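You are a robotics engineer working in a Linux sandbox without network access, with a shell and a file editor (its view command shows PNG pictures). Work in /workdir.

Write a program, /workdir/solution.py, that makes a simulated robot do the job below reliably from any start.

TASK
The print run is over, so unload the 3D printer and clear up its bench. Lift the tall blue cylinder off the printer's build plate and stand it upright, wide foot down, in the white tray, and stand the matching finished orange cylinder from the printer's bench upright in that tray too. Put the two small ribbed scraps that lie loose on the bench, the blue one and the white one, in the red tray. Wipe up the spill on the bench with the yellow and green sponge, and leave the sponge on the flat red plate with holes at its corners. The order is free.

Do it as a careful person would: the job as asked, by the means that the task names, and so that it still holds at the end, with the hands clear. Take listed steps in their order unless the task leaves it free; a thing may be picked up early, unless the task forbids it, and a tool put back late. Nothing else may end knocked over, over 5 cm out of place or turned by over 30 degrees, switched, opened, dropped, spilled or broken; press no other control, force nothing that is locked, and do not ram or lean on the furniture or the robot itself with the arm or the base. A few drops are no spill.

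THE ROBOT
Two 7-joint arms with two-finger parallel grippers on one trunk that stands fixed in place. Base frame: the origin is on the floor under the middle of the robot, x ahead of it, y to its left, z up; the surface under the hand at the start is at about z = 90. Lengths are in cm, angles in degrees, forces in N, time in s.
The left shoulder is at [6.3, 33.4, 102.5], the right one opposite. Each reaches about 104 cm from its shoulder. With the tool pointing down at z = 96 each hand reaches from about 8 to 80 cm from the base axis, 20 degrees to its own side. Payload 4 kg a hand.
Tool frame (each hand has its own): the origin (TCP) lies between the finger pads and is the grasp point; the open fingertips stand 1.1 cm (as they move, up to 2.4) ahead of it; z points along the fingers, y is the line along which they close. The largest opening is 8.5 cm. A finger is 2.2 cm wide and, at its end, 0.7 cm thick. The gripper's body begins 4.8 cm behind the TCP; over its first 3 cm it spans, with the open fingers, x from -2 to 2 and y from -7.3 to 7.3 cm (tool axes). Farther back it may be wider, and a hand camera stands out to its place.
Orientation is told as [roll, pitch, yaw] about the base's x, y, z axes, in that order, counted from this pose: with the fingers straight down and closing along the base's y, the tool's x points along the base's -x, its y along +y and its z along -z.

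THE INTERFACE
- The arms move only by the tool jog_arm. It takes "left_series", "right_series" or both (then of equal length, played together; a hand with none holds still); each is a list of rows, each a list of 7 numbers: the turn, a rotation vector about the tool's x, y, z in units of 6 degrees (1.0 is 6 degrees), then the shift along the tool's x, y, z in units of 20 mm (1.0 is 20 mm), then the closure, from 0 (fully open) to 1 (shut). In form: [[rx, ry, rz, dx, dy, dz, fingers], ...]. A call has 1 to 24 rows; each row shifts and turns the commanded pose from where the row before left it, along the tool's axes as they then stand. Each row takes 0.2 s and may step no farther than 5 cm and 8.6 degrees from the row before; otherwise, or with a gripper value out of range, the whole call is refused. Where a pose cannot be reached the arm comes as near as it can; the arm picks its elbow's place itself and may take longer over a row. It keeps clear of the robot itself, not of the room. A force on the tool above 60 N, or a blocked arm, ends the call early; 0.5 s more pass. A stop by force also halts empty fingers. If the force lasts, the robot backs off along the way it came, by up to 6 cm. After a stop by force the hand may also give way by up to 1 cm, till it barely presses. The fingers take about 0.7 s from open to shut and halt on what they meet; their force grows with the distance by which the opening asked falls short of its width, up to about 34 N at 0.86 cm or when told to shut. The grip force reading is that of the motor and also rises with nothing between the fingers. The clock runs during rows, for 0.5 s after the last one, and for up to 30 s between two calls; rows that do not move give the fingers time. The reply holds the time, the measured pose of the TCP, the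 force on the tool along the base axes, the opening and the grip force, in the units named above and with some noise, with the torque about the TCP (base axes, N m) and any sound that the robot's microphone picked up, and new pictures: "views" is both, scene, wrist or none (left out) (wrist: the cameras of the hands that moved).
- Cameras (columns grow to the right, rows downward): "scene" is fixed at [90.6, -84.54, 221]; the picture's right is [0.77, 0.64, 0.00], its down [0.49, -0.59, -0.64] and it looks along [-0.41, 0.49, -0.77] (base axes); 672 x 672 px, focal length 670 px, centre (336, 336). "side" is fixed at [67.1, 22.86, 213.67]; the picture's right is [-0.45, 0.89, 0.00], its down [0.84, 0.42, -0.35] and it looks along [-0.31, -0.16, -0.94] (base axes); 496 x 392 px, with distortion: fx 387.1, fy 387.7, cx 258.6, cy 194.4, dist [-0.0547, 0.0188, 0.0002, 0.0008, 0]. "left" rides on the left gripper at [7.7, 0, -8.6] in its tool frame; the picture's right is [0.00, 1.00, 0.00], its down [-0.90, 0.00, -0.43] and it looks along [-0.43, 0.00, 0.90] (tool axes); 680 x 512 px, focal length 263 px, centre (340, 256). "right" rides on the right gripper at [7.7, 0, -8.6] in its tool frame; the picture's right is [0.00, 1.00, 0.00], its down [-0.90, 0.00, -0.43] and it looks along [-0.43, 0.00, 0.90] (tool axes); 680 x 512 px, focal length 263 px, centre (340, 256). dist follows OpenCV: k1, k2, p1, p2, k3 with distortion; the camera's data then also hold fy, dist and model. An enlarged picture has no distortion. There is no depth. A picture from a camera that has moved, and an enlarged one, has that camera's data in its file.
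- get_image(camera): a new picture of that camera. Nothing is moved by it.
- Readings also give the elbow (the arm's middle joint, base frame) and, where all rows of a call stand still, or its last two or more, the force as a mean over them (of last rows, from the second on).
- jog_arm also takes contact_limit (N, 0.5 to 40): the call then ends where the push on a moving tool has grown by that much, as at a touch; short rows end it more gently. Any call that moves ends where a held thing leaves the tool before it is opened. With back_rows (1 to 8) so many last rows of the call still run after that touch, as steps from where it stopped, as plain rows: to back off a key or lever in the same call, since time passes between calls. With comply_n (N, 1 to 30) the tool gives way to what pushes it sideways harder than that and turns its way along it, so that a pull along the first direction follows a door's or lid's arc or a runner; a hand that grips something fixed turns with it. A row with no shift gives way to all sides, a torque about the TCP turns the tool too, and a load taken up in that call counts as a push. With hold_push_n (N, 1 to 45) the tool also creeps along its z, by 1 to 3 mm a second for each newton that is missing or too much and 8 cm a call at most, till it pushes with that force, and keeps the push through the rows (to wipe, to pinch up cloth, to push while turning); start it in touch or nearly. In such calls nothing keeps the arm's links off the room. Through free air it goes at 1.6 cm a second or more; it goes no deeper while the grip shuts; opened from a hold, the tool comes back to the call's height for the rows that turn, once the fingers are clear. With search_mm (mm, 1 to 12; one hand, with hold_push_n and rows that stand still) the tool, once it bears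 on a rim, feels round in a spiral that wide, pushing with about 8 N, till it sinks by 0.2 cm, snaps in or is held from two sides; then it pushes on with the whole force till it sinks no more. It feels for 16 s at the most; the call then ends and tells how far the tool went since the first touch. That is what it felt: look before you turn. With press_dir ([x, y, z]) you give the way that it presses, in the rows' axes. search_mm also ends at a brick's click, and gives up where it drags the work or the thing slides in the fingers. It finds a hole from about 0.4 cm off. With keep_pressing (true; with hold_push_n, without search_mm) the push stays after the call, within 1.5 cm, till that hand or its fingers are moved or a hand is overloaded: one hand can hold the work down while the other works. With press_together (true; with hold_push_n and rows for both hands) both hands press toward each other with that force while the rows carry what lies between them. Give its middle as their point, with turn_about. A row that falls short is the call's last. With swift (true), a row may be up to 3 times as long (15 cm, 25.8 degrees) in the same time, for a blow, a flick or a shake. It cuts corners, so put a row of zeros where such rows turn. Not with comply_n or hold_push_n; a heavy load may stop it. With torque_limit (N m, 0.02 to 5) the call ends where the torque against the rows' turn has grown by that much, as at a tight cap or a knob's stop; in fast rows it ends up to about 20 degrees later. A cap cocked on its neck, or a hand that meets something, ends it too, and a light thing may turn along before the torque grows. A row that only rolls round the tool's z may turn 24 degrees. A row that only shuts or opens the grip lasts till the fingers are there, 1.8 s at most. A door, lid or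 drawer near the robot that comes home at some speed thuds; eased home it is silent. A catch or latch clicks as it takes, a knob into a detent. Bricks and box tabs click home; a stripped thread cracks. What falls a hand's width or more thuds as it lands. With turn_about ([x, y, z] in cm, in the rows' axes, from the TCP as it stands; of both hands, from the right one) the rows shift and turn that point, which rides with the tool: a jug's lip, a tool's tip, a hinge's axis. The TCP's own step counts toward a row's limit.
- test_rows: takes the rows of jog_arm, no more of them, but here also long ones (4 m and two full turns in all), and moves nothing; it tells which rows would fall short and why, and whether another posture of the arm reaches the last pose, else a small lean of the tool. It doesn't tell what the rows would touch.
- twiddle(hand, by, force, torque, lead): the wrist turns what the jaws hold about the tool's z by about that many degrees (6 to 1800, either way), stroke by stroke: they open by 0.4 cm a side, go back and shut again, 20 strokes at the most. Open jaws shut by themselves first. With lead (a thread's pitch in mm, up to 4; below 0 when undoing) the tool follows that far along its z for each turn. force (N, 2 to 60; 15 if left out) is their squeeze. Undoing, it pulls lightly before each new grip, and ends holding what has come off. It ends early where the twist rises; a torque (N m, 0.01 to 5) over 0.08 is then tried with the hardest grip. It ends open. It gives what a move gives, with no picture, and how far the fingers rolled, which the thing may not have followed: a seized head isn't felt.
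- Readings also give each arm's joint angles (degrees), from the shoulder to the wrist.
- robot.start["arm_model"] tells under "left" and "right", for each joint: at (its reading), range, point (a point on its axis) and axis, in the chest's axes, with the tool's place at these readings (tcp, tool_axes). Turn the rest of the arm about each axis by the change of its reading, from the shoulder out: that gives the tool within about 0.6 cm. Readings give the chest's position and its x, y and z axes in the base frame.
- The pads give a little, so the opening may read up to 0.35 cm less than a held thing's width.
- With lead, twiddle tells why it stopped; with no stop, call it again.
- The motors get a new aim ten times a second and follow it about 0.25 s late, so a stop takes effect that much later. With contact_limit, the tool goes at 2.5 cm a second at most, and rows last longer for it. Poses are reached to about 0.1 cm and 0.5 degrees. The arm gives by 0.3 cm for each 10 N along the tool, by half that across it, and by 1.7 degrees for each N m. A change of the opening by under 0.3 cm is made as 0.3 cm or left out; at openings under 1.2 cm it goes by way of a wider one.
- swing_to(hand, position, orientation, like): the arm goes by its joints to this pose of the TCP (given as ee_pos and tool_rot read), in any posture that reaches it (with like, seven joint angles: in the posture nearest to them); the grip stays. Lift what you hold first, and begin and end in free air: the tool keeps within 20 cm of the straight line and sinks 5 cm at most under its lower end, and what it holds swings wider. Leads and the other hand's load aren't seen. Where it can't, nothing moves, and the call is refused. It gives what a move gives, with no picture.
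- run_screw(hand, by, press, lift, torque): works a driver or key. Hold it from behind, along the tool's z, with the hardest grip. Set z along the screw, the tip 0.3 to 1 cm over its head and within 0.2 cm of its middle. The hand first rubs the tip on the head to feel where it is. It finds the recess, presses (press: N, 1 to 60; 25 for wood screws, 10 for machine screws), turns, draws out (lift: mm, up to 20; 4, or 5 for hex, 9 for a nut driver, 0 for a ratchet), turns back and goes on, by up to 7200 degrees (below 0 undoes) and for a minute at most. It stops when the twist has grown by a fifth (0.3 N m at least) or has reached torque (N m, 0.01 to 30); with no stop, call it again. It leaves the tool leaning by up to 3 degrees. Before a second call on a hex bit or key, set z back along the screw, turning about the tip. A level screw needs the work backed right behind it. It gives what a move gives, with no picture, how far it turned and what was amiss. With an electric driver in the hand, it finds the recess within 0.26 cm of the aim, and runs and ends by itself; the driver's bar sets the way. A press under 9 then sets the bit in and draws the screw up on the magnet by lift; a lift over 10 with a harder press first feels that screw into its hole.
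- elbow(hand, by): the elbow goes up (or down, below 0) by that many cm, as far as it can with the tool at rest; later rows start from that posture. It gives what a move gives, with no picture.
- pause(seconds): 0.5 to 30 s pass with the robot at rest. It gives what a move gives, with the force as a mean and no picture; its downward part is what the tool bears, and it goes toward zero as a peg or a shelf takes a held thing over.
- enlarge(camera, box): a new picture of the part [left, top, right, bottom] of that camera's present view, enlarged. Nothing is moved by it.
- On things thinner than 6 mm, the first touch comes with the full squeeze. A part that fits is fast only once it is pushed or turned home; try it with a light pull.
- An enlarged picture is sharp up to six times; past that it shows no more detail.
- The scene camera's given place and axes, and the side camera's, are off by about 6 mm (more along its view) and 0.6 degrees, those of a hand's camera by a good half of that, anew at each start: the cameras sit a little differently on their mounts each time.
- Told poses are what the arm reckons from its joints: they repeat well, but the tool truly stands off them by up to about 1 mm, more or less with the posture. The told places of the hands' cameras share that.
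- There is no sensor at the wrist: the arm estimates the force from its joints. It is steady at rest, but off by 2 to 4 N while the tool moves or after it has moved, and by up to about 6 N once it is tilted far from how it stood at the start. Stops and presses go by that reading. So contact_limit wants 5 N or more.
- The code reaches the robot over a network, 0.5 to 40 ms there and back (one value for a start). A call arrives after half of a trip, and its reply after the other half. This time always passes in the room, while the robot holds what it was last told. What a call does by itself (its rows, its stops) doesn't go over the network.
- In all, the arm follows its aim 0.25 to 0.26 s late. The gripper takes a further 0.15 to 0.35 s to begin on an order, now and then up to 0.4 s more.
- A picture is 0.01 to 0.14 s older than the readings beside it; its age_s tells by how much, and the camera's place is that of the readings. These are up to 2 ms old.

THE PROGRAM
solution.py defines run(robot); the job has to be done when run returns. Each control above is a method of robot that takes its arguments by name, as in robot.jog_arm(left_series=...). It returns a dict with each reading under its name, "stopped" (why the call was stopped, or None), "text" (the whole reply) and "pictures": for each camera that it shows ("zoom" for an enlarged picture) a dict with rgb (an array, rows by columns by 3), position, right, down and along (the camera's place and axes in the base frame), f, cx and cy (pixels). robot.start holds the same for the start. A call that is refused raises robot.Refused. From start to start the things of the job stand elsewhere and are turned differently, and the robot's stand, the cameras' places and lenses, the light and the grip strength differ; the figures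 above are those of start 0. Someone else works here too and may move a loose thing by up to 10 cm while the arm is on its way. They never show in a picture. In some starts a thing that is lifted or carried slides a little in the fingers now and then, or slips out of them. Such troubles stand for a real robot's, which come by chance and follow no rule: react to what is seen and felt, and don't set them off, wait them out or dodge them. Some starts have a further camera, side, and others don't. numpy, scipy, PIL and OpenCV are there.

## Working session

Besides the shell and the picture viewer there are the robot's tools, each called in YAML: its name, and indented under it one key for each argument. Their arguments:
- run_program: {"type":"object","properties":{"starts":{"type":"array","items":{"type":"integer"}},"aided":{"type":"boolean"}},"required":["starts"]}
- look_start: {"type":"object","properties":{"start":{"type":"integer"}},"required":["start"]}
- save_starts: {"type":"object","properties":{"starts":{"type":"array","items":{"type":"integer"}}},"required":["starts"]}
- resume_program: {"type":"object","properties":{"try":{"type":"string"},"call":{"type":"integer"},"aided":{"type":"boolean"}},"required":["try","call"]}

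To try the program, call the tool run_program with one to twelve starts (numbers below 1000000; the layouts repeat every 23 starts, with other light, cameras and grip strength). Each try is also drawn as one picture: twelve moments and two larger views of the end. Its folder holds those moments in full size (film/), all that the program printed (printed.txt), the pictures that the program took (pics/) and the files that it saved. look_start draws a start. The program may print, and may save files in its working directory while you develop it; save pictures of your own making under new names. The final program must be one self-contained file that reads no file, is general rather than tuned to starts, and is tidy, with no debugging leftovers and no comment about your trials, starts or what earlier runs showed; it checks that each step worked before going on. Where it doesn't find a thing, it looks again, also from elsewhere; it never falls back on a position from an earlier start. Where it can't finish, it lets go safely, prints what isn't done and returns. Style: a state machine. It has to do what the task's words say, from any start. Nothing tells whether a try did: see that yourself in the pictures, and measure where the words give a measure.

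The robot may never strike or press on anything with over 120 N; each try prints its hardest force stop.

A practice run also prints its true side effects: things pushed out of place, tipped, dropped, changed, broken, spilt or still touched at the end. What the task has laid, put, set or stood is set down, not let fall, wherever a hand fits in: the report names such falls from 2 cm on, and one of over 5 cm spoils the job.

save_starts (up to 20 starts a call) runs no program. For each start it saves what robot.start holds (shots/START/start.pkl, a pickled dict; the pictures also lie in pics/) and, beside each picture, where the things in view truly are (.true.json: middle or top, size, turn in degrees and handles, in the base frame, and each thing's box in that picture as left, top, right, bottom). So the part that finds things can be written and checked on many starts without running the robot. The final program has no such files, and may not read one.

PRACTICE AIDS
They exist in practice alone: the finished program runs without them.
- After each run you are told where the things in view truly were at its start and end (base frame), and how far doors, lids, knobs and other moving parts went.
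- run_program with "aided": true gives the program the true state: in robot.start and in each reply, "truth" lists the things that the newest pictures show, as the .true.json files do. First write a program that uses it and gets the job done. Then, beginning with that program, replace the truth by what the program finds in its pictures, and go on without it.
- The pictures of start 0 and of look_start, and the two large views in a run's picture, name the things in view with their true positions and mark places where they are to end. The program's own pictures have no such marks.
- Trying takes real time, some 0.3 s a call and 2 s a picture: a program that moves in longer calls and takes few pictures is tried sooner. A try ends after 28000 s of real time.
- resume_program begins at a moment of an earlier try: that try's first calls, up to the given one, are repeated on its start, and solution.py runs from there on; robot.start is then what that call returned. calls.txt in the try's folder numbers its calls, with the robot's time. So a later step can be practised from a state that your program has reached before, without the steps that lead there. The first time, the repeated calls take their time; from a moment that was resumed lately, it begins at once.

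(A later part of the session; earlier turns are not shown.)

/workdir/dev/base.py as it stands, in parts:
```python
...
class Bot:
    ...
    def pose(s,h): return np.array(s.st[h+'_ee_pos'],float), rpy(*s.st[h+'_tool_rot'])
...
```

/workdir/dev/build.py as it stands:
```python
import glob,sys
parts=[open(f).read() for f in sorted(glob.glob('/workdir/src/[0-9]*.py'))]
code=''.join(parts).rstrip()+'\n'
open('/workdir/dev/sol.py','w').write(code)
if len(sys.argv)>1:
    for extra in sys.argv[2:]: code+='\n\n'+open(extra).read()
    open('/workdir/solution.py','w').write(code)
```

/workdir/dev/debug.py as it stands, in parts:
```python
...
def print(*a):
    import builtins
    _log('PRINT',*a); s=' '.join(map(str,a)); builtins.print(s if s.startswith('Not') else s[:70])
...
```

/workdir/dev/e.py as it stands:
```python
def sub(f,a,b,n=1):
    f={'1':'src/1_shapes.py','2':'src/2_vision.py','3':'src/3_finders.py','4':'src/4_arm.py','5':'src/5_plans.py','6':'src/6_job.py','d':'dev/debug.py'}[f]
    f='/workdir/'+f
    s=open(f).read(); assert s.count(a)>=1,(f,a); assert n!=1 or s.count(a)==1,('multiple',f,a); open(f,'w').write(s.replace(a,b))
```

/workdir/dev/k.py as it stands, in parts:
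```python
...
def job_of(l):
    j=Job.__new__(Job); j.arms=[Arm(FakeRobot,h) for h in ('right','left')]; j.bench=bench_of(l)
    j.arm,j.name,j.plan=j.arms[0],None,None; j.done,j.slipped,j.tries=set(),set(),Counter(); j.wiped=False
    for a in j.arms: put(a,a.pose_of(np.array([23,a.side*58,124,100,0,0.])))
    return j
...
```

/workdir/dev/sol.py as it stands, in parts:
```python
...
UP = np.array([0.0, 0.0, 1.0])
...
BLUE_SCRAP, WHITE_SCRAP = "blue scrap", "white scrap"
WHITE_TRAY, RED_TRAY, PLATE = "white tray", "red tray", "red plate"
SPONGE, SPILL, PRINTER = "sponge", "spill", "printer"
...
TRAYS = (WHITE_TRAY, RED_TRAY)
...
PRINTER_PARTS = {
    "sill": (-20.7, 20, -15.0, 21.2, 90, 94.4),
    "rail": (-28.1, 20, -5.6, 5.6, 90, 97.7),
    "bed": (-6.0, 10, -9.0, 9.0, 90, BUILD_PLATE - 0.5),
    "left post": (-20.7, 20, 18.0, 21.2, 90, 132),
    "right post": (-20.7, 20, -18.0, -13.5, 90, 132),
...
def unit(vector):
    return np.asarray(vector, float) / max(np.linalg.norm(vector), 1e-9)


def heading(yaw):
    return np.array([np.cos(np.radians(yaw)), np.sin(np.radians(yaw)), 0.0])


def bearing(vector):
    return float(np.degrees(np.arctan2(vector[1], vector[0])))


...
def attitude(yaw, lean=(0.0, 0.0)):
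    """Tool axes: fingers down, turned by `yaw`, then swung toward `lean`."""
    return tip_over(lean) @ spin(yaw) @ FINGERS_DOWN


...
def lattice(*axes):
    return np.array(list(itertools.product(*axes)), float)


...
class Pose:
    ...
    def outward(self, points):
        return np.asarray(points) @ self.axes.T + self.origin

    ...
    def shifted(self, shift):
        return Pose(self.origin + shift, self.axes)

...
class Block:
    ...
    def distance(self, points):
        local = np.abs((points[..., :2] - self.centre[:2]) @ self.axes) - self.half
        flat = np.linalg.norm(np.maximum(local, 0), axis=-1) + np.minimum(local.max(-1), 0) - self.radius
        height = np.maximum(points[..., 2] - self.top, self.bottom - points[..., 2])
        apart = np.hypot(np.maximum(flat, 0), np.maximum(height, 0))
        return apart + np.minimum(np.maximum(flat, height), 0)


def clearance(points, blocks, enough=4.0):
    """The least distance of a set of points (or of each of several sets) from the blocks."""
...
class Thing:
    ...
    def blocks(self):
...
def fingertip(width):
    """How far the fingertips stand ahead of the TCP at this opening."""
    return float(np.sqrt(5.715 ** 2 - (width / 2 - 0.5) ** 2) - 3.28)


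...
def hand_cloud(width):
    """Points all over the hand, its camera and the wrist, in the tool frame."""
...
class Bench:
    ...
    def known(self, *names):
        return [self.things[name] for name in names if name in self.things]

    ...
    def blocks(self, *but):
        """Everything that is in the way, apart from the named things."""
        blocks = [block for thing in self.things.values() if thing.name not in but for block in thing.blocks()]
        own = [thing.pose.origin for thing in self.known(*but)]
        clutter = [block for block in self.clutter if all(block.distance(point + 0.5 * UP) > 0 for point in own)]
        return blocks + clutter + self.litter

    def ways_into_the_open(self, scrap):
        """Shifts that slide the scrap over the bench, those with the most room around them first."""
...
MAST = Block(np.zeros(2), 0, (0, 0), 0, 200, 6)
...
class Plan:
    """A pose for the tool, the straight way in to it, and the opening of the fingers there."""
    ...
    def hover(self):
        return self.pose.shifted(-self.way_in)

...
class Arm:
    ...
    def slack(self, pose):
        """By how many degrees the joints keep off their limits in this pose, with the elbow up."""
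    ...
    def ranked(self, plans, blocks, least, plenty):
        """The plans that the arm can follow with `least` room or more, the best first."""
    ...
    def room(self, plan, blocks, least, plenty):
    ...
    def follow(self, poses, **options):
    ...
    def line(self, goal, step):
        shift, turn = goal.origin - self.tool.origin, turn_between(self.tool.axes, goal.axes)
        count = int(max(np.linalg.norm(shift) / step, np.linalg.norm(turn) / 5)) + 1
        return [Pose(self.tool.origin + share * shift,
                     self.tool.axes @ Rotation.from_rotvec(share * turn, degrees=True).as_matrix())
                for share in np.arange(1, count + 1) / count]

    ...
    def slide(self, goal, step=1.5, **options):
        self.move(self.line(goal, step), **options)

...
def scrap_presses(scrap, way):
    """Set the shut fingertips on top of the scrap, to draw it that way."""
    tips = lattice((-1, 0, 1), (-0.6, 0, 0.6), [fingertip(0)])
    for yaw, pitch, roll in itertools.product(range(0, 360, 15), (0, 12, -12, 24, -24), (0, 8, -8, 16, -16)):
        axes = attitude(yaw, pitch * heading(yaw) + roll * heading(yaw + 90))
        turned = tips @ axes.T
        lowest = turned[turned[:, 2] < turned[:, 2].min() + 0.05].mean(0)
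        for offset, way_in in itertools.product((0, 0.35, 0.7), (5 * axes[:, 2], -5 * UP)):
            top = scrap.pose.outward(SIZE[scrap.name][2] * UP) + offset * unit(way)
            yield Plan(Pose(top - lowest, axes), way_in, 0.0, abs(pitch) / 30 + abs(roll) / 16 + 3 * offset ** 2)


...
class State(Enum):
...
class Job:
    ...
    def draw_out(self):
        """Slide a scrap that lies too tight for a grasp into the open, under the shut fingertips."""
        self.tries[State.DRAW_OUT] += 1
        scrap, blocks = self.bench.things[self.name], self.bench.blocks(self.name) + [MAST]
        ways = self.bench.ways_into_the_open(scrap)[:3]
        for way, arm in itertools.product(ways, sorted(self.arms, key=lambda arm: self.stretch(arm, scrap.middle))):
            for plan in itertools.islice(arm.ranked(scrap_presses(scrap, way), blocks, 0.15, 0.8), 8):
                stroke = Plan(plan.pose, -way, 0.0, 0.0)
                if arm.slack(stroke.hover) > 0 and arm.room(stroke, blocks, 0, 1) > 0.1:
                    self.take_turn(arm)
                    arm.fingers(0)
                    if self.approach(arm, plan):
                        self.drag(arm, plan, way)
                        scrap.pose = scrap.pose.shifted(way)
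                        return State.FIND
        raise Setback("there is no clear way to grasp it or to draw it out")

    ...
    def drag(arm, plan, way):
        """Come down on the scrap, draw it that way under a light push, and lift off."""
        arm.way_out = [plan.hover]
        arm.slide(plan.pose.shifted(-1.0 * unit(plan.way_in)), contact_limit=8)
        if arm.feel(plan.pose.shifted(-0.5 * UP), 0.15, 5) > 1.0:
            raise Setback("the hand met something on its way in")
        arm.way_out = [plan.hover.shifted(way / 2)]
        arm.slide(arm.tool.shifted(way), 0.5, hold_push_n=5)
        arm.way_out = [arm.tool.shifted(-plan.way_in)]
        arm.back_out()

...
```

View /tmp/a.png

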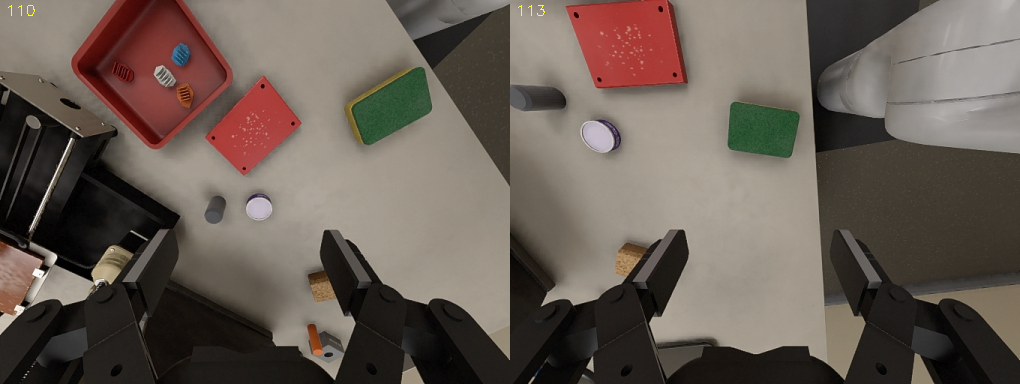

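```bash
cd /workdir && python3 - <<'E'
import sys; sys.path.insert(0,'dev')
from e import sub
sub('3','''        for printer in self.known(PRINTER):
            left &= clearance(grid[..., None, :], printer.blocks()) > 2.5
''','''        for thing in self.known(PRINTER, *TRAYS, PLATE):
            left &= clearance(grid[..., None, :], thing.blocks()) > 2.5
''')
E
grep -v "^ look\|litter\|clutter" runs/020_start17/log.txt | cut -c1-190 | sed -n 18,150p
```

```text
  find red tray [43.57 22.74 90.  ] yaw 7 | [(0.97)]
  find white scrap [ 28.92 -21.66  90.  ] yaw 27 area 4.3 | [[((1.8), ([ 61., -25.]), 2.3), ((3.1), ([ 29., -22.]), 4.3)]]
== REACH white scrap call 34 cpu 3
  fingers 4.65 4.58
  grasp right [ 28.91 -21.66  92.58 272.48   0.     0.  ] open 4.65 room 0.86 0.8s
== GRIP white scrap call 37 cpu 4
  find white scrap [ 28.89 -21.62  90.  ] yaw 30 area 4.6 | [[((3.5), ([ 29., -22.]), 4.6)]]
  feel left 0.04 [ 28.89 -21.65  92.55]
  fingers 0 1.78
== CARRY white scrap call 44 cpu 4
  place ([41.4, 21.2, 93.3, 262.7, 0.0, 0.0], 0.88, 1.0) 0.1s
  find red tray [43.58 22.84 90.  ] yaw 7 | [(0.94)]
== SET_DOWN white scrap call 48 cpu 4
  feel left 0.06 [41.36 21.2  94.47]
  feel left 0.03 [41.37 21.26 93.29]
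  fingers 2.98 3.01
== CHECK white scrap call 52 cpu 4
  find white scrap [41.59 21.17 90.38] yaw 40 area 4.7 | [[((3.2), ([42., 21.]), 4.7)]]
== CHOOSE white scrap call 58 cpu 4
== FIND blue scrap call 58 cpu 4
  find red tray [43.56 22.74 90.  ] yaw 7 | [(0.95)]
  find blue scrap [61.3   7.04 90.  ] yaw 136 area 4.5 | [[((2.8), ([61.,  7.]), 4.5)]]
== REACH blue scrap call 64 cpu 4
== DRAW_OUT blue scrap call 64 cpu 6
!! SETBACK there is no clear way to grasp it or to draw it out
PRINT draw_out (blue scrap): there is no clear way to grasp it or to draw it out
== RECOVER blue scrap call 64 cpu 12
== CHOOSE blue scrap call 64 cpu 12
== FIND blue scrap call 64 cpu 12
  find red tray [43.75 22.88 90.  ] yaw 7 | [(0.95)]
  find blue scrap [61.2   7.07 90.  ] yaw 144 area 4.5 | [[((2.9), ([61.,  7.]), 4.5)]]
== REACH blue scrap call 70 cpu 12
== DRAW_OUT blue scrap call 70 cpu 14
!! SETBACK there is no clear way to grasp it or to draw it out
PRINT draw_out (blue scrap): there is no clear way to grasp it or to draw it out
== RECOVER blue scrap call 70 cpu 20
== CHOOSE blue scrap call 70 cpu 20
== FIND blue scrap call 70 cpu 20
  find red tray [43.76 22.91 90.  ] yaw 7 | [(0.95)]
  find blue scrap [61.05  7.02 90.  ] yaw 141 area 5.1 | [[((2.8), ([61.,  7.]), 5.1)]]
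== REACH blue scrap call 76 cpu 20
== DRAW_OUT blue scrap call 76 cpu 22
  fingers 0 0.0
  stop row 10 (left hand): the force on the tool changed by as much as  [60.1   6.44 93.38] w 0.0
  feel left 0.35 [60.1   6.44 93.38]
!! SETBACK the arm fell short
PRINT draw_out (blue scrap): the arm fell short
== RECOVER blue scrap call 82 cpu 23
== CHOOSE blue scrap call 83 cpu 23
== FIND sponge call 83 cpu 23
  find spill [28.53 22.79 90.  ] yaw 0 area 46.8 | []
  find red plate [42.71 37.93 90.  ] yaw 26 | [(0.98)]
  find sponge [26.45 45.92 90.  ] yaw 2 | [(0.93)]
== REACH sponge call 92 cpu 24
  fingers 8.5 8.47
  grasp left [ 26.45  45.92  93.   151.24   0.     0.  ] open 8.5 room 3.0 0.3s
== GRIP sponge call 95 cpu 24
  find sponge [26.33 46.01 90.  ] yaw 1 | [(0.91)]
  feel left 0.06 [26.3  46.03 93.04]
  fingers 4.9 5.04
  in hand (array([0., 0., 0.]), array([0., 0., 0.])) [0.88 0.94]
== WIPE sponge call 103 cpu 24
  stop row 12 (left hand): the force on the tool changed by as much as  [28.34 16.13 93.2 ] w 5.04
  feel left 0.65 [28.34 16.13 93.2 ]
  stroke [28.33 16.14 93.25] [28.33 29.14 93.25]
  stop row 10 (left hand): the force on the tool changed by as much as  [28.4  16.12 93.31] w 5.04
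  feel left 0.76 [28.4  16.12 93.31]
  stroke [28.33 16.14 93.25] [28.33 29.14 93.25]
  in hand (array([0., 0., 0.]), array([0., 0., 0.])) [0.88 0.94]
  clean True [array([-0.  ,  0.01,  0.01,  0.02])]
== CARRY sponge call 120 cpu 25
  place ([42.7, 37.9, 95.1, 200.4, 0.3, -0.2], 3.0, 0.1) 0.1s
  in hand (array([0., 0., 0.]), array([0., 0., 0.])) [0.87 0.94]
== SET_DOWN sponge call 123 cpu 25
  feel left 0.1 [42.79 38.   96.28]
  stop row 16 (left hand): the force on the tool changed by as much as  [42.81 38.   94.88] w 5.08
  feel left 1.33 [42.81 38.   94.88]
  fingers 7.6 7.63
== CHECK sponge call 127 cpu 25
  find sponge [42.97 38.23 91.8 ] yaw 27 | [(0.96)]
== CHOOSE sponge call 130 cpu 26
== FIND blue cylinder call 130 cpu 26
  find white tray [30.55 -4.78 90.  ] yaw 139 | [(np.float32(0.094), (1.0), (1.0), ([14, 14, 14, 14]))]
  find blue cylinder [83.01 17.79 99.3 ] yaw 0 | [(0.94)]
== REACH blue cylinder call 136 cpu 26
  fingers 7.0 7.03
  grasp left [ 82.71  17.78 109.8   21.72  85.95   3.  ] open 7.0 room 1.0 0.7s
== GRIP blue cylinder call 139 cpu 27
  find blue cylinder [84.27 17.78 99.3 ] yaw 0 | [(0.95)]
  find blue cylinder [83.55 17.77 99.3 ] yaw 0 | [(0.95)]
  feel left 0.08 [ 83.21  17.78 109.87]
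  fingers 0 3.04
== CARRY blue cylinder call 148 cpu 27
  test: left hand would fall short: row 12, 13 (row 12: the arm would meet the other arm; short by 1.5 cm and 2.0 degrees; no clear posture reaches the last pose from here; it does with the 
  test: left hand would fall short: row 12, 13 (row 12: the arm would meet the other arm; short by 1.5 cm and 2.0 degrees; no clear posture reaches the last pose from here; it does with the 
  test: left hand would fall short: row 12, 13 (row 12: the arm would meet the other arm; short by 1.5 cm and 2.0 degrees; no clear posture reaches the last pose from here; it does with the 
  test: left hand would fall short: row 12, 13 (row 12: the arm would meet the other arm; short by 1.5 cm and 2.0 degrees; no clear posture reaches the last pose from here; it does with the 
  route left [ 33. -10. 106. 121.  73.  45.] None 0.2s
  test: left hand would fall short: row 12, 13 (row 12: the arm would meet the other arm; short by 1.7 cm and 2.0 degrees; no clear posture reaches the last pose from here; it does with the 
  test: left hand would fall short: row 17, 18, 19 (row 17: the arm would meet the other arm; short by 1.3 cm and 1.0 degrees; no clear posture reaches the last pose from here; it does with 
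  test: left hand would fall short: row 12, 13 (row 12: the arm would meet the other arm; short by 1.7 cm and 2.0 degrees; no clear posture reaches the last pose from here; it does with the 
  test: left hand would fall short: row 12, 13 (row 12: the arm would meet the other arm; short by 1.7 cm and 2.0 degrees; no clear posture reaches the last pose from here; it does with the 
  route left [ 34. -10. 106. 120.  73.  45.] None 0.1s
  stop row 4 (left hand): the held thing left the tool; the commanded p [ 37.74 -28.76 105.58] w 0.0
!! SETBACK stopped in row 4 (left hand): the held thing left the tool; the commanded pose is now the measured one
PRINT carry (blue cylinder): stopped in row 4 (left hand): the held thing left the tool; the commanded pose is now the measured one
== RECOVER blue cylinder call 160 cpu 28
  fingers 6.0 6.05
== CHOOSE blue cylinder call 162 cpu 28
== FIND blue cylinder call 162 cpu 28
  find white tray [30.12 -4.86 90.  ] yaw 138 | [(np.float32(0.09), (1.0), (1.0), ([14, 14, 14, 14]))]
  UNTWIST left [-74, 1, -18, 70, 1, 109, 87] [ 22.89  57.85 124.07]
  find blue cylinder [ 31.4  -28.4   93.05] yaw -44 axis [-0.72  0.68 -0.12] | [(0.92)]
  UNTWIST left [-74, 1, -18, 70, 0, 109, 87] [ 23.03  57.99 123.93]
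  find blue cylinder [ 31.5  -28.56  93.05] yaw -44 axis [-0.71  0.69 -0.12] | [(0.95)]
== REACH blue cylinder call 180 cpu 29
  UNTWIST left [-74, 1, -18, 70, 0, 109, 87] [ 23.03  57.99 123.93]
  fingers 6.5 6.47
  grasp right [ 23.7  -21.06  93.01 241.21  21.61 -20.8 ] open 6.5 room 2.44 1.1s
== GRIP blue cylinder call 186 cpu 30
  find blue cylinder None | [(0.52)]
!! SETBACK it is no longer there
PRINT grip (blue cylinder): it is no longer there
== RECOVER blue cylinder call 187 cpu 30
== CHOOSE blue cylinder call 188 cpu 30
== FIND blue cylinder call 188 cpu 30
  UNTWIST left [-74, 1, -18, 70, 0, 109, 87] [ 23.03  57.99 123.93]
  find white tray [30.13 -4.31 90.  ] yaw 138 | [(np.float32(0.099), (1.0), (1.0), ([14, 14, 14, 14]))]
  UNTWIST left [-74, 1, -18, 70, 0, 109, 87] [ 23.03  57.98 123.94]
  find blue cylinder [ 31.51 -28.65  93.05] yaw -44 axis [-0.71  0.69 -0.12] | [(0.94)]
== REACH blue cylinder call 200 cpu 31
  UNTWIST left [-74, 1, -18, 70, 0, 109, 87] [ 23.05  57.97 123.93]
  fingers 6.5 6.47
```

```bash
cd /workdir && grep -v "^ look\|litter\|clutter\|UNTWIST" runs/020_start17/log.txt | cut -c1-190 | sed -n 143,240p; sed -n 76,84p runs/020_start17/calls.txt | cut -c1-400
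```

```text
  fingers 6.5 6.47
  ELBOW right [-16.18 -20.01 135.81] [-32, -37, -60, 124, -6, 66, -56] -> [ -1.9  -34.99 143.8 ] [9, -10, -52, 124, 20, 71, -100]
  grasp right [ 23.73 -21.13  93.01  61.23  21.57 -20.85] open 6.5 room 2.82 1.1s
== GRIP blue cylinder call 207 cpu 32
  find blue cylinder [ 31.55 -28.71  93.05] yaw -44 axis [-0.71  0.69 -0.12] | [(0.95)]
  find blue cylinder [ 31.54 -28.67  93.05] yaw -44 axis [-0.71  0.69 -0.12] | [(0.95)]
  feel left 0.09 [ 23.85 -21.16  93.04]
  fingers 0 3.08
== CARRY blue cylinder call 216 cpu 32
  place ([26.5, -1.9, 101.1, 101.0, -23.0, 62.7], 2.65, 0.3) 0.2s
  in hand (array([0., 0., 0.]), array([0., 0., 0.])) [0.94 0.96]
== SET_DOWN blue cylinder call 219 cpu 32
  feel left 0.04 [ 26.52  -1.91 102.29]
  stop row 13 (right hand): the force on the tool changed by as much as [ 26.57  -1.83 101.09] w 3.08
  feel left 1.53 [ 26.57  -1.83 101.09]
  fingers 6.0 6.09
== CHECK blue cylinder call 223 cpu 32
  find blue cylinder [26.16 -0.65 90.38] yaw 0 | [(0.94)]
== CHOOSE blue cylinder call 229 cpu 33
== FIND orange cylinder call 229 cpu 33
  find white tray [30.45 -4.52 90.  ] yaw 138 | [(np.float32(0.097), (1.0), (1.0), ([14, 14, 14, 14]))]
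  find orange cylinder [ 22.41 -38.58  90.  ] yaw 0 | [(0.82)]
== REACH orange cylinder call 235 cpu 33
  fingers 7.5 7.56
  grasp right [ 22.41 -38.58 100.6  107.72   0.     0.  ] open 7.5 room 3.0 0.5s
== GRIP orange cylinder call 238 cpu 34
  find orange cylinder [ 22.45 -38.77  90.  ] yaw 0 | [(0.84)]
  find orange cylinder [ 22.49 -38.77  90.  ] yaw 0 | [(0.86)]
  feel left 0.02 [ 22.5  -38.78 100.61]
  fingers 0 3.08
== CARRY orange cylinder call 247 cpu 34
  place ([34.6, -8.2, 101.0, 108.1, 0.1, -0.1], 2.71, 0.0) 0.2s
  in hand (array([0., 0., 0.]), array([0., 0., 0.])) [0.92 0.99]
== SET_DOWN orange cylinder call 250 cpu 34
  feel left 0.06 [ 34.63  -8.18 102.18]
  stop row 13 (right hand): the force on the tool changed by as much as [ 34.67  -8.2  101.05] w 3.08
  feel left 1.55 [ 34.67  -8.2  101.05]
  fingers 6.0 5.95
== CHECK orange cylinder call 254 cpu 34
  find orange cylinder [34.71 -8.16 90.38] yaw 0 | [(0.79)]
== CHOOSE orange cylinder call 257 cpu 35
== FIND blue scrap call 257 cpu 35
  find red tray [43.68 22.73 90.  ] yaw 7 | [(0.95)]
  find blue scrap [57.96  5.83 90.  ] yaw 144 area 4.0 | [[((3.0), ([58.,  6.]), 4.0)]]
== REACH blue scrap call 266 cpu 35
  fingers 4.54 4.51
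  grasp left [ 57.45   5.66  92.78 225.4   19.7    3.47] open 4.54 room 0.71 7.3s
== GRIP blue scrap call 269 cpu 42
  find blue scrap [58.07  5.68 90.  ] yaw 144 area 4.1 | [[((3.3), ([58.,  6.]), 4.1)]]
  feel left 0.07 [57.6   5.49 92.83]
  fingers 0 2.24
== CARRY blue scrap call 276 cpu 42
  place ([47.5, 24.5, 94.0, 211.9, 0.0, 0.0], 0.78, 1.3) 0.5s
  find red tray [43.85 23.09 90.  ] yaw 6 | [(0.94)]
== SET_DOWN blue scrap call 280 cpu 43
  feel left 0.11 [47.56 24.49 95.16]
  feel left 0.09 [47.52 24.45 94.09]
  fingers 3.44 3.39
== CHECK blue scrap call 284 cpu 43
  find blue scrap [47.09 24.39 90.38] yaw 154 area 3.8 | [[((2.9), ([47., 24.]), 3.8)]]
== CHOOSE blue scrap call 287 cpu 43
== INSPECT blue scrap call 287 cpu 43
  find white tray [30.65 -4.59 90.  ] yaw 138 | [(np.float32(0.091), (1.0), (1.0), ([14, 14, 14, 14]))]
  find blue cylinder [26.3  -0.53 90.38] yaw 0 | [(0.91)]
  find orange cylinder [34.54 -7.93 90.38] yaw 0 | [(0.81)]
  find red tray [43.74 23.07 90.  ] yaw 7 | [(0.92)]
  find white scrap [41.71 21.49 90.38] yaw 45 area 4.9 | [[((2.2), ([ 30., -10.]), 7.2), ((2.5), ([31.,  2.]), 3.9), ((2.5), ([36., -3.]), 6.0), ((3.0), ([42., 21.]), 4.9)]]
  find blue scrap [47.07 24.36 90.38] yaw 151 area 3.7 | [[((2.7), ([47., 24.]), 3.7)]]
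  find red plate [42.59 38.1  90.  ] yaw 26 | [(0.85)]
  find sponge [42.9  38.28 91.8 ] yaw 27 | [(0.96)]
  clean True [array([-0.  ,  0.01,  0.01,  0.02])]
== FINISH blue scrap call 299 cpu 45
PRINT The job is done.
76 113.9 s get_image
77 119.7 s jog_arm
78 119.7 s test_rows
79 123.7 s jog_arm
80 125.8 s jog_arm
81 128.6 s jog_arm
82 131.9 s jog_arm
83 133.4 s jog_arm
84 133.5 s test_rows
```

View /workdir/runs/020_start17/film.png

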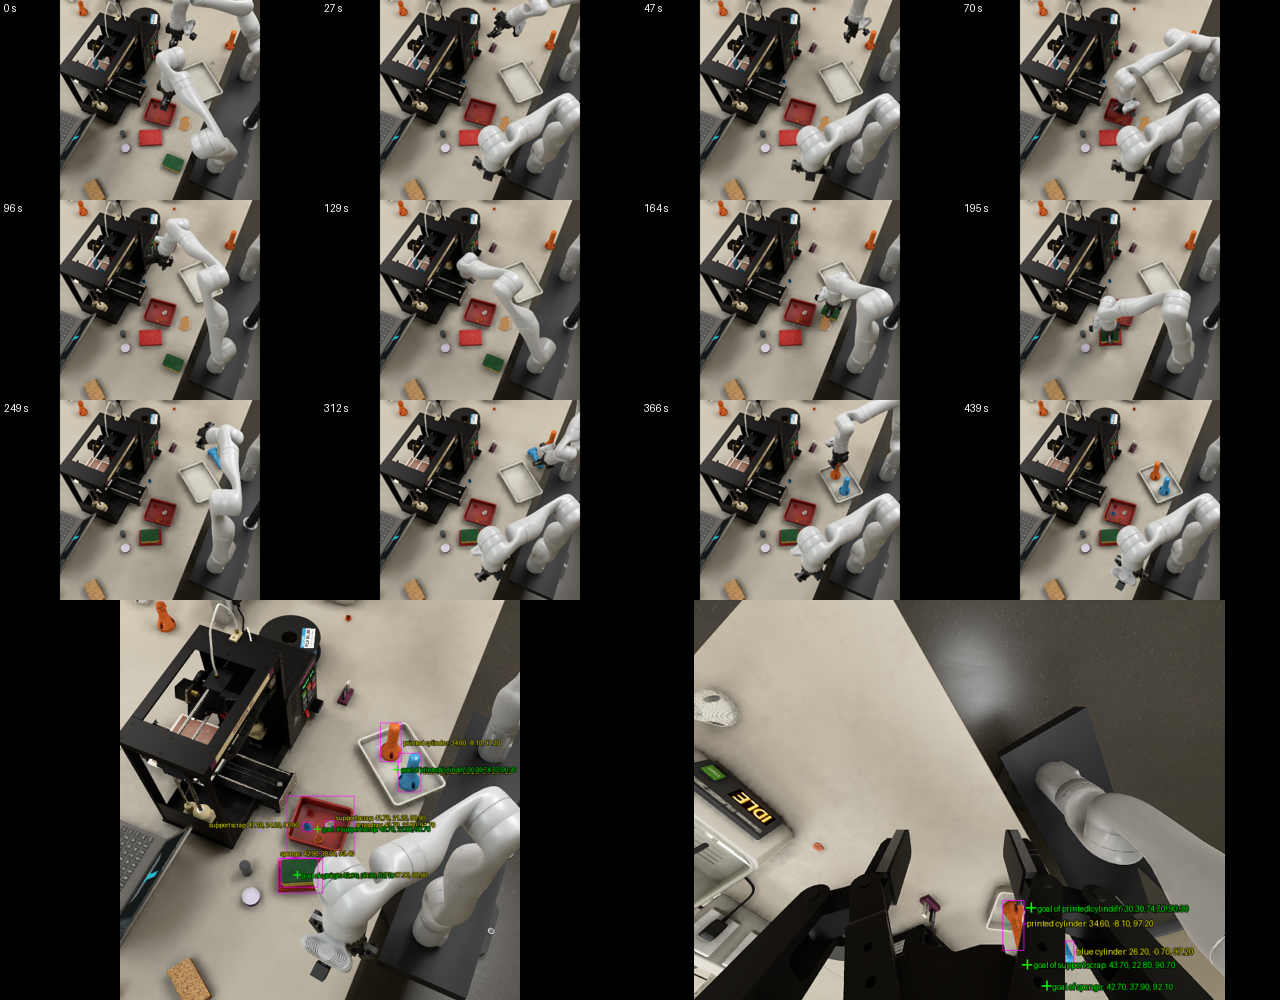

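```bash
cd /workdir && cat dev/k.py; grep -n "printer" runs/020_start17/log.txt | cut -c1-150; grep -v "^ look\|litter\|clutter\|UNTWIST" runs/020_start3/log.txt | cut -c1-170 | sed -n 18,75p
```

```text
"""kinematic mock for planning tests"""
from d import *
START=pickle.load(open('/workdir/shots/0/start.pkl','rb'))
class FakeRobot:
    class Refused(Exception): pass
    start=START
def bench_of(l):
    b=Bench(); T=TRUTH[l]; c=T['blue cylinder']['centre']
    b.things[PRINTER]=flat_thing(PRINTER,c[0],c[1],0,0)
    for n,k in TN.items():
        if k not in T: continue
        t=T[k]; y=t.get('yaw') or 0
        if n==SPONGE:
            cc=np.array(t['corners']); y=bearing(cc[1]-cc[0]) if np.linalg.norm((cc[1]-cc[0])[:2])>7.5 else bearing(cc[2]-cc[1])
        b.things[n]=flat_thing(n,*t['centre'][:2],y,BUILD_PLATE if n==BLUE_CYLINDER else BENCH)
        if n in SCRAPS: b.things[n].outline=b.things[n].pose.outward(ring(1,0.5,8)*(1.35,1.05,1))
    b.things[SPILL]=flat_thing(SPILL,c[0]-54.3,c[1]+5.3); b.things[SPILL].outline=b.things[SPILL].pose.outward(ring(3.8,0))
    b.clutter=[Block(np.array([c[0]+x,c[1]+y]),0,h,90,96.5,.2) for x,y,h in ((-28.3,-40.2,(3,1.5)),(-26.8,24.8,(1.2,1.2)),(-31.3,30.8,(1.8,1.8)),(-27,58,(4,5.4)))]
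    g=map_points(BENCH); b.bare=(g[...,0]>c[0]-63)&(g[...,0]<c[0]-21)
    return b
def job_of(l):
    j=Job.__new__(Job); j.arms=[Arm(FakeRobot,h) for h in ('right','left')]; j.bench=bench_of(l)
    j.arm,j.name,j.plan=j.arms[0],None,None; j.done,j.slipped,j.tries=set(),set(),Counter(); j.wiped=False
    for a in j.arms: put(a,a.pose_of(np.array([23,a.side*58,124,100,0,0.])))
    return j
def put(a,pose):
    a.tool=pose; a.joints=list(a.joints); a.joints[6]=a.side*(180-a.stance(pose)[3])
    reach=a.wrist(pose)-a.shoulder; span=np.linalg.norm(reach); n=unit(np.cross(UP,reach)); al=(UPPER_ARM**2-FOREARM**2+span**2)/(2*span)
    a.elbow=a.shoulder+(al*reach+np.sqrt(max(0,UPPER_ARM**2-al**2))*np.cross(reach,n))/span
ROWS=[0]
def _move(a,poses,**k):
    for p in poses:
        t=np.linalg.norm(turn_between(a.tool.axes,p.axes)); d=np.linalg.norm(p.origin-a.tool.origin)
        assert t<8.5 and d<4.9,(t,d)
        put(a,p); ROWS[0]+=1
Arm.move=_move; Arm.raise_elbow=lambda a:None; Arm.reaches=lambda a,p,o:True
def _f(a,o): a.width=max(o,3.0)
Arm.fingers=_f
10:  find printer [82.95 17.72  0.  ] yaw 0 | [([2.57, 2.15, 0.  , 0.  ])]
13:  find printer [82.98 17.67  0.  ] yaw 0 | [([2.74, 1.99, 1.  , 1.  ])]
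  find white scrap [ 42.81 -46.67  90.  ] yaw 55 area 4.7 | [[((3.2), ([ 43., -47.]), 4.7)]]
== REACH white scrap call 31 cpu 3
  fingers 4.13 4.16
  grasp right [ 42.78 -46.66  92.58 259.9    0.     0.  ] open 4.13 room 3.0 0.4s
== GRIP white scrap call 34 cpu 3
  find white scrap [ 42.84 -46.65  90.  ] yaw 62 area 5.5 | [[((3.4), ([ 43., -47.]), 5.5)]]
  feel left 0.05 [ 42.79 -46.65  92.62]
  fingers 0 0.0
!! SETBACK the fingers closed to 0.0 cm
PRINT grip (white scrap): the fingers closed to 0.0 cm
== RECOVER white scrap call 38 cpu 3
  fingers 0.5 0.59
== CHOOSE white scrap call 41 cpu 3
== FIND white scrap call 41 cpu 3
  find red tray [47.36 14.77 90.  ] yaw 86 | [(0.94)]
  find white scrap [ 38.78 -52.53  90.  ] yaw 61 area 4.9 | [[((3.1), ([ 39., -53.]), 4.9)]]
  find white scrap [ 38.83 -52.59  90.  ] yaw 64 area 4.8 | [[((3.2), ([ 39., -53.]), 4.8)]]
== REACH white scrap call 54 cpu 4
  fingers 4.13 4.21
  grasp right [ 38.84 -52.6   92.58 270.48   0.     0.  ] open 4.13 room 3.0 0.4s
== GRIP white scrap call 57 cpu 4
  find white scrap [ 38.83 -52.66  90.  ] yaw 60 area 5.5 | [[((3.4), ([ 39., -53.]), 5.5)]]
  feel left 0.02 [ 38.87 -52.67  92.57]
  fingers 0 1.43
== CARRY white scrap call 64 cpu 4
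  place ([48.5, 13.5, 93.4, 272.0, 0.0, 0.0], 1.18, 0.4) 0.1s
  find red tray [47.17 15.03 90.  ] yaw 86 | [(0.93)]
== SET_DOWN white scrap call 68 cpu 4
  feel left 0.05 [48.48 13.45 94.55]
  feel left 0.03 [48.52 13.47 93.38]
  fingers 2.63 2.65
== CHECK white scrap call 72 cpu 4
  find white scrap [48.6  13.2  90.38] yaw 136 area 5.0 | [[((3.2), ([49., 13.]), 5.0)]]
== CHOOSE white scrap call 78 cpu 5
== FIND blue scrap call 78 cpu 5
  find red tray [47.36 14.74 90.  ] yaw 86 | [(0.92)]
  find blue scrap [57.86 15.91 90.  ] yaw 156 area 4.2 | [[((3.1), ([58., 16.]), 4.2)]]
== REACH blue scrap call 84 cpu 5
== DRAW_OUT blue scrap call 84 cpu 7
  fingers 0 0.0
  stop row 10 (left hand): the force on the tool changed by as much as  [58.3  16.21 93.33] w 0.0
  feel left 0.47 [58.3  16.21 93.33]
== FIND blue scrap call 91 cpu 8
  find red tray [47.53 14.89 90.  ] yaw 86 | [(0.91)]
  find blue scrap [59.91 22.68 90.  ] yaw 160 area 4.0 | [[((3.0), ([60., 23.]), 4.0)]]
== REACH blue scrap call 97 cpu 8
  fingers 4.25 4.24
  grasp left [ 59.38  22.62  92.78 206.55  19.7    3.47] open 4.25 room 0.92 6.4s
== GRIP blue scrap call 100 cpu 15
  find blue scrap [59.88 22.64 90.  ] yaw 152 area 4.1 | [[((3.4), ([60., 23.]), 4.1)]]
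  feel left 0.03 [59.37 22.59 92.77]
  fingers 0 1.4
== CARRY blue scrap call 107 cpu 15
  route left [ 59.  18.  98. 264.   8.  13.] None 1.5s
  place ([46.4, 18.3, 93.7, 271.4, 7.5, 13.0], 0.85, 1.5) 2.1s
  find red tray [47.33 15.2  90.  ] yaw 87 | [(0.96)]
== SET_DOWN blue scrap call 111 cpu 17
  feel left 0.17 [46.55 18.4  94.96]
```

```bash
cd /workdir && cat > dev/t5.py <<'E'
from k import *
import time
for l in (17,3):
  for dx,dy,px,py in ((0,0,0,0),(0,-.06,-.32,0),(.3,0,-.3,0),(0,-.3,-.3,.2),(.3,-.3,-.3,.3),(.2,.3,-.3,-.3)):
    j=job_of(l); j.name=BLUE_SCRAP; b=j.bench
    s=b.things[BLUE_SCRAP]; s.pose.origin+=(dx,dy,0); s.outline=s.outline+(dx,dy,0)
    b.things[PRINTER].pose.origin+=(px,py,0)
    blocks=b.blocks(BLUE_SCRAP)+[MAST]; ways=b.ways_into_the_open(s)
    out=[]
    for way in ways[:3]:
        for arm in j.arms:
            t=time.time()
            ps=list(itertools.islice(arm.ranked(scrap_presses(s,way),blocks,-0.3,0.8),8))
            r=[(round(float(arm.room(p,blocks,-1,1)),2),round(float(arm.room(Plan(p.pose,-way,0.,0.),blocks,-1,1)),2)) for p in ps]
            out.append((round(bearing(way)),arm.hand[0],max(r,key=min) if r else None))
    print(l,(dx,dy,px,py),len(ways),out)
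E
cd dev && python3 t5.py
```

```text
17 (0, 0, 0, 0) 8 [(-165, 'r', (0.22, 0.22)), (-165, 'l', (0.23, 0.23)), (-150, 'r', (0.15, -0.15)), (-150, 'l', (0.15, 0.15)), (180, 'r', (0.24, 0.24)), (180, 'l', (0.25, 0.25))]
17 (0, -0.06, -0.32, 0) 7 [(-165, 'r', (-0.1, -0.1)), (-165, 'l', (-0.09, -0.09)), (-150, 'r', (-0.17, -0.21)), (-150, 'l', (-0.16, -0.16)), (180, 'r', (-0.07, -0.07)), (180, 'l', (-0.07, -0.07))]
17 (0.3, 0, -0.3, 0) 7 [(-165, 'r', None), (-165, 'l', None), (180, 'r', None), (180, 'l', None), (-150, 'r', None), (-150, 'l', None)]
17 (0, -0.3, -0.3, 0.2) 7 [(-165, 'r', (-0.08, -0.14)), (-165, 'l', (-0.07, -0.07)), (180, 'r', (-0.06, -0.06)), (180, 'l', (-0.05, -0.05)), (-150, 'r', (-0.22, -0.22)), (-150, 'l', (-0.15, -0.15))]
17 (0.3, -0.3, -0.3, 0.3) 7 [(-165, 'r', None), (-165, 'l', None), (180, 'r', None), (180, 'l', None), (-150, 'r', None), (-150, 'l', None)]
17 (0.2, 0.3, -0.3, -0.3) 6 [(-165, 'r', (-0.27, -0.27)), (-165, 'l', (-0.27, -0.27)), (-150, 'r', None), (-150, 'l', None), (180, 'r', (-0.25, -0.25)), (180, 'l', (-0.25, -0.25))]
3 (0, 0, 0, 0) 3 [(75, 'r', (0.97, 0.84)), (75, 'l', (0.97, 0.84)), (90, 'r', (0.97, 0.9)), (90, 'l', (0.97, 0.6)), (105, 'r', (0.79, 0.36)), (105, 'l', (0.84, 0.18))]
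3 (0, -0.06, -0.32, 0) 3 [(90, 'r', (0.91, 0.75)), (90, 'l', (0.91, 0.75)), (75, 'r', (0.91, 0.81)), (75, 'l', (0.91, 0.81)), (105, 'r', (0.74, 0.3)), (105, 'l', (0.91, 0.14))]
3 (0.3, 0, -0.3, 0) 3 [(90, 'r', (0.8, 0.8)), (90, 'l', (0.97, 0.6)), (75, 'r', (0.97, 0.53)), (75, 'l', (0.97, 0.53)), (105, 'r', (0.79, 0.48)), (105, 'l', (0.97, 0.44))]
3 (0, -0.3, -0.3, 0.2) 3 [(90, 'r', (0.82, 0.82)), (90, 'l', (0.82, 0.82)), (75, 'r', (0.81, 0.74)), (75, 'l', (0.81, 0.74)), (105, 'r', (1.0, -0.12)), (105, 'l', (0.81, 0.22))]
3 (0.3, -0.3, -0.3, 0.3) 3 [(90, 'r', (0.72, 0.72)), (90, 'l', (0.72, 0.72)), (75, 'r', (0.71, 0.44)), (75, 'l', (0.71, 0.44)), (105, 'r', (0.71, 0.03)), (105, 'l', (0.71, 0.35))]
3 (0.2, 0.3, -0.3, -0.3) 3 [(90, 'r', (1.0, 0.93)), (90, 'l', (1.0, 0.88)), (75, 'r', (1.0, 0.63)), (75, 'l', (1.0, 0.24)), (105, 'r', (1.0, 0.44)), (105, 'l', (0.75, 0.51))]
```

```bash
cd /workdir && cat > dev/t6.py <<'E'
from k import *
j=job_of(17); j.name=BLUE_SCRAP; b=j.bench
s=b.things[BLUE_SCRAP]; print(s.middle-b.things[PRINTER].pose.origin)
blocks=b.blocks(BLUE_SCRAP); pb=b.things[PRINTER].blocks(); names=list(PRINTER_PARTS)
way=7*heading(-170); arm=j.arms[1]
res=[]
tips = lattice((-1, 0, 1), (-0.6, 0, 0.6), [fingertip(0)])
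for yaw,pitch,roll in itertools.product(range(0,360,15),range(-36,37,6),range(-32,33,4)):
    axes = attitude(yaw, pitch * heading(yaw) + roll * heading(yaw + 90))
    turned = tips @ axes.T
    lowest = turned[turned[:, 2] < turned[:, 2].min() + 0.05].mean(0)
    top = s.pose.outward(0.9 * UP) + 0.35 * unit(way)
    p=Pose(top-lowest,axes); pts=p.outward(hand_cloud(0.0))
    d=[blk.distance(pts) for blk in pb]; m=[x.min() for x in d]; i=int(np.argmin(m))
    res.append((round(m[i],2),yaw,pitch,roll,names[i],hand_cloud(0.0)[d[i].argmin()].round(1).tolist(),round(arm.slack(p))))
res.sort(reverse=True)
for r in res[:25]: print(r)
print([r for r in res if abs(r[2])<=24 and abs(r[3])<=16][:8])
E
cd dev && python3 t6.py; cd ..; grep -n "look\|== " runs/020_start17/log.txt | sed -n 22,40p | cut -c1-100
```

```text
[-22.   -10.6   90.45]
(np.float64(0.39), 300, -6, 32, 'sill', [-1.0, 1.4, 1.8], -12)
(np.float64(0.35), 255, -36, 32, 'sill', [1.0, 1.4, 1.8], 9)
(np.float64(0.35), 75, 36, -32, 'sill', [-1.0, -1.4, 1.8], 45)
(np.float64(0.3), 300, -6, 28, 'sill', [-1.0, 1.4, 1.8], -6)
(np.float64(0.28), 285, -6, 32, 'sill', [-1.0, 1.4, 1.8], -2)
(np.float64(0.28), 255, 6, 32, 'sill', [1.0, 1.4, 1.8], 2)
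(np.float64(0.28), 105, 6, -32, 'sill', [1.0, -1.4, 1.8], 35)
(np.float64(0.28), 75, -6, -32, 'sill', [-1.0, -1.4, 1.8], 2)
(np.float64(0.27), 270, 6, 32, 'sill', [1.0, 1.4, 1.8], 8)
(np.float64(0.27), 270, 0, 32, 'sill', [-1.0, 1.4, 1.8], 14)
(np.float64(0.27), 270, -6, 32, 'sill', [-1.0, 1.4, 1.8], 11)
(np.float64(0.27), 90, 6, -32, 'sill', [1.0, -1.4, 1.8], 23)
(np.float64(0.27), 90, 0, -32, 'sill', [-1.0, -1.4, 1.8], 15)
(np.float64(0.27), 90, -6, -32, 'sill', [-1.0, -1.4, 1.8], 8)
(np.float64(0.26), 270, -12, 32, 'sill', [-1.0, 1.4, 1.8], 9)
(np.float64(0.26), 255, -30, 32, 'sill', [1.0, 1.4, 1.8], 10)
(np.float64(0.26), 90, 12, -32, 'sill', [1.0, -1.4, 1.8], 31)
(np.float64(0.26), 90, -12, -32, 'sill', [-1.0, -1.4, 1.8], 0)
(np.float64(0.26), 90, -18, -32, 'sill', [-1.0, -1.4, 1.8], -5)
(np.float64(0.26), 75, 30, -32, 'sill', [-1.0, -1.4, 1.8], 38)
(np.float64(0.25), 270, 12, 32, 'rail', [8.8, -1.3, -8.4], 0)
(np.float64(0.23), 240, -36, 32, 'sill', [1.0, 1.4, 1.8], 8)
(np.float64(0.23), 60, 36, -32, 'sill', [-1.0, -1.4, 1.8], 31)
(np.float64(0.22), 300, -6, 24, 'sill', [-1.0, 1.4, 1.8], -1)
(np.float64(0.22), 255, 12, 32, 'rail', [3.4, -2.0, -7.5], 2)
[(np.float64(-0.08), 285, -6, 16, 'sill', [-1.0, 1.4, 1.8], 22), (np.float64(-0.08), 255, 6, 16, 'sill', [1.0, 1.4, 1.8], 31), (np.float64(-0.08), 75, -6, -16, 'sill', [-1.0, -1.4, 1.8], 31), (np.float64(-0.1), 285, -12, 16, 'sill', [-1.0, 1.4, 1.8], 21), (np.float64(-0.1), 255, 12, 16, 'sill', [1.0, 1.4, 1.8], 31), (np.float64(-0.1), 75, -12, -16, 'sill', [-1.0, -1.4, 1.8], 31), (np.float64(-0.11), 270, 12, 16, 'sill', [1.0, 1.4, 1.8], 27), (np.float64(-0.11), 270, 6, 16, 'sill', [1.0, 1.4, 1.8], 31)]
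58:== FIND blue scrap call 58 cpu 4
59: look 061_left [46, 25, 117, 52, 0, 0] w 8.5 j [-3, 15, -21, 68, 5, 98, 124]
62: look 064_left [53, 7, 109, 159, 17, 10] w 8.5 j [34, 26, -9, 69, 23, 80, 15]
64:== REACH blue scrap call 64 cpu 4
65:== DRAW_OUT blue scrap call 64 cpu 6
68:== RECOVER blue scrap call 64 cpu 12
69:== CHOOSE blue scrap call 64 cpu 12
70:== FIND blue scrap call 64 cpu 12
71: look 067_left [41, 25, 117, 153, 0, 0] w 8.5 j [10, 6, -3, 78, 0, 96, 27]
74: look 070_left [52, 11, 107, 152, 25, -3] w 8.5 j [23, 12, -10, 94, 16, 53, 20]
76:== REACH blue scrap call 70 cpu 12
77:== DRAW_OUT blue scrap call 70 cpu 14
80:== RECOVER blue scrap call 70 cpu 20
81:== CHOOSE blue scrap call 70 cpu 20
82:== FIND blue scrap call 70 cpu 20
83: look 073_left [41, 25, 117, 153, 0, 0] w 8.5 j [9, 6, -3, 78, 0, 96, 27]
86: look 076_left [54, 9, 109, 98, 26, 6] w 8.5 j [26, 20, -18, 81, 30, 66, 69]
88:== REACH blue scrap call 76 cpu 20
89:== DRAW_OUT blue scrap call 76 cpu 22
```

```bash
cd /workdir && python3 - <<'E'
import sys; sys.path.insert(0,'dev')
from e import sub
sub('5','''(0, 12, -12, 24, -24), (0, 8, -8, 16, -16)):''','''(0, 12, -12, 24, -24), (0, 12, -12, 24, -24)):''')
sub('5','''itertools.product((0, 0.35, 0.7), (5 *''','''itertools.product((0, 0.35, 0.7, 1.0), (5 *''')
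sub('6','''        ways = self.bench.ways_into_the_open(scrap)[:3]
''','''        ways, least = self.bench.ways_into_the_open(scrap)[:3], 0.35 - 0.2 * self.tries[State.DRAW_OUT]
''')
sub('6','''blocks, 0.15, 0.8), 8):''','''blocks, least, 0.8), 8):''')
sub('6','''arm.room(stroke, blocks, 0, 1) > 0.1:''','''arm.room(stroke, blocks, least, 1) >= least:''')
sub('6','''        arm.way_out = [plan.hover.shifted(way / 2)]
        arm.slide(arm.tool.shifted(way), 0.5, hold_push_n=5)
''','''        arm.follow(arm.line(arm.tool.shifted(way), 0.5), hold_push_n=5)
''')
E
python3 dev/build.py x dev/debug.py; cd dev && python3 t5.py | head -6
```

```text
17 (0, 0, 0, 0) 8 [(-165, 'r', (0.64, 0.64)), (-165, 'l', (0.64, 0.64)), (-150, 'r', (0.32, 0.32)), (-150, 'l', (0.32, 0.32)), (180, 'r', (0.72, 0.72)), (180, 'l', (0.72, 0.72))]
17 (0, -0.06, -0.32, 0) 7 [(-165, 'r', (0.36, 0.36)), (-165, 'l', (0.36, 0.36)), (-150, 'r', (0.26, 0.26)), (-150, 'l', (0.26, 0.26)), (180, 'r', (0.4, 0.4)), (180, 'l', (0.4, 0.4))]
17 (0.3, 0, -0.3, 0) 7 [(-165, 'r', (0.08, 0.08)), (-165, 'l', (0.08, 0.08)), (180, 'r', (0.12, 0.12)), (180, 'l', (0.12, 0.12)), (-150, 'r', (-0.02, -0.02)), (-150, 'l', (-0.02, -0.02))]
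17 (0, -0.3, -0.3, 0.2) 7 [(-165, 'r', (0.09, 0.09)), (-165, 'l', (0.09, 0.09)), (180, 'r', (0.4, 0.4)), (180, 'l', (0.4, 0.4)), (-150, 'r', (0.02, 0.02)), (-150, 'l', (0.02, 0.02))]
17 (0.3, -0.3, -0.3, 0.3) 7 [(-165, 'r', (0.04, 0.04)), (-165, 'l', (0.04, 0.04)), (180, 'r', (0.12, 0.12)), (180, 'l', (0.12, 0.12)), (-150, 'r', (-0.28, -0.28)), (-150, 'l', (-0.17, -0.17))]
17 (0.2, 0.3, -0.3, -0.3) 6 [(-165, 'r', (0.18, 0.18)), (-165, 'l', (0.18, 0.18)), (-150, 'r', (0.08, 0.08)), (-150, 'l', (0.08, 0.08)), (180, 'r', (0.22, 0.22)), (180, 'l', (0.22, 0.22))]
```

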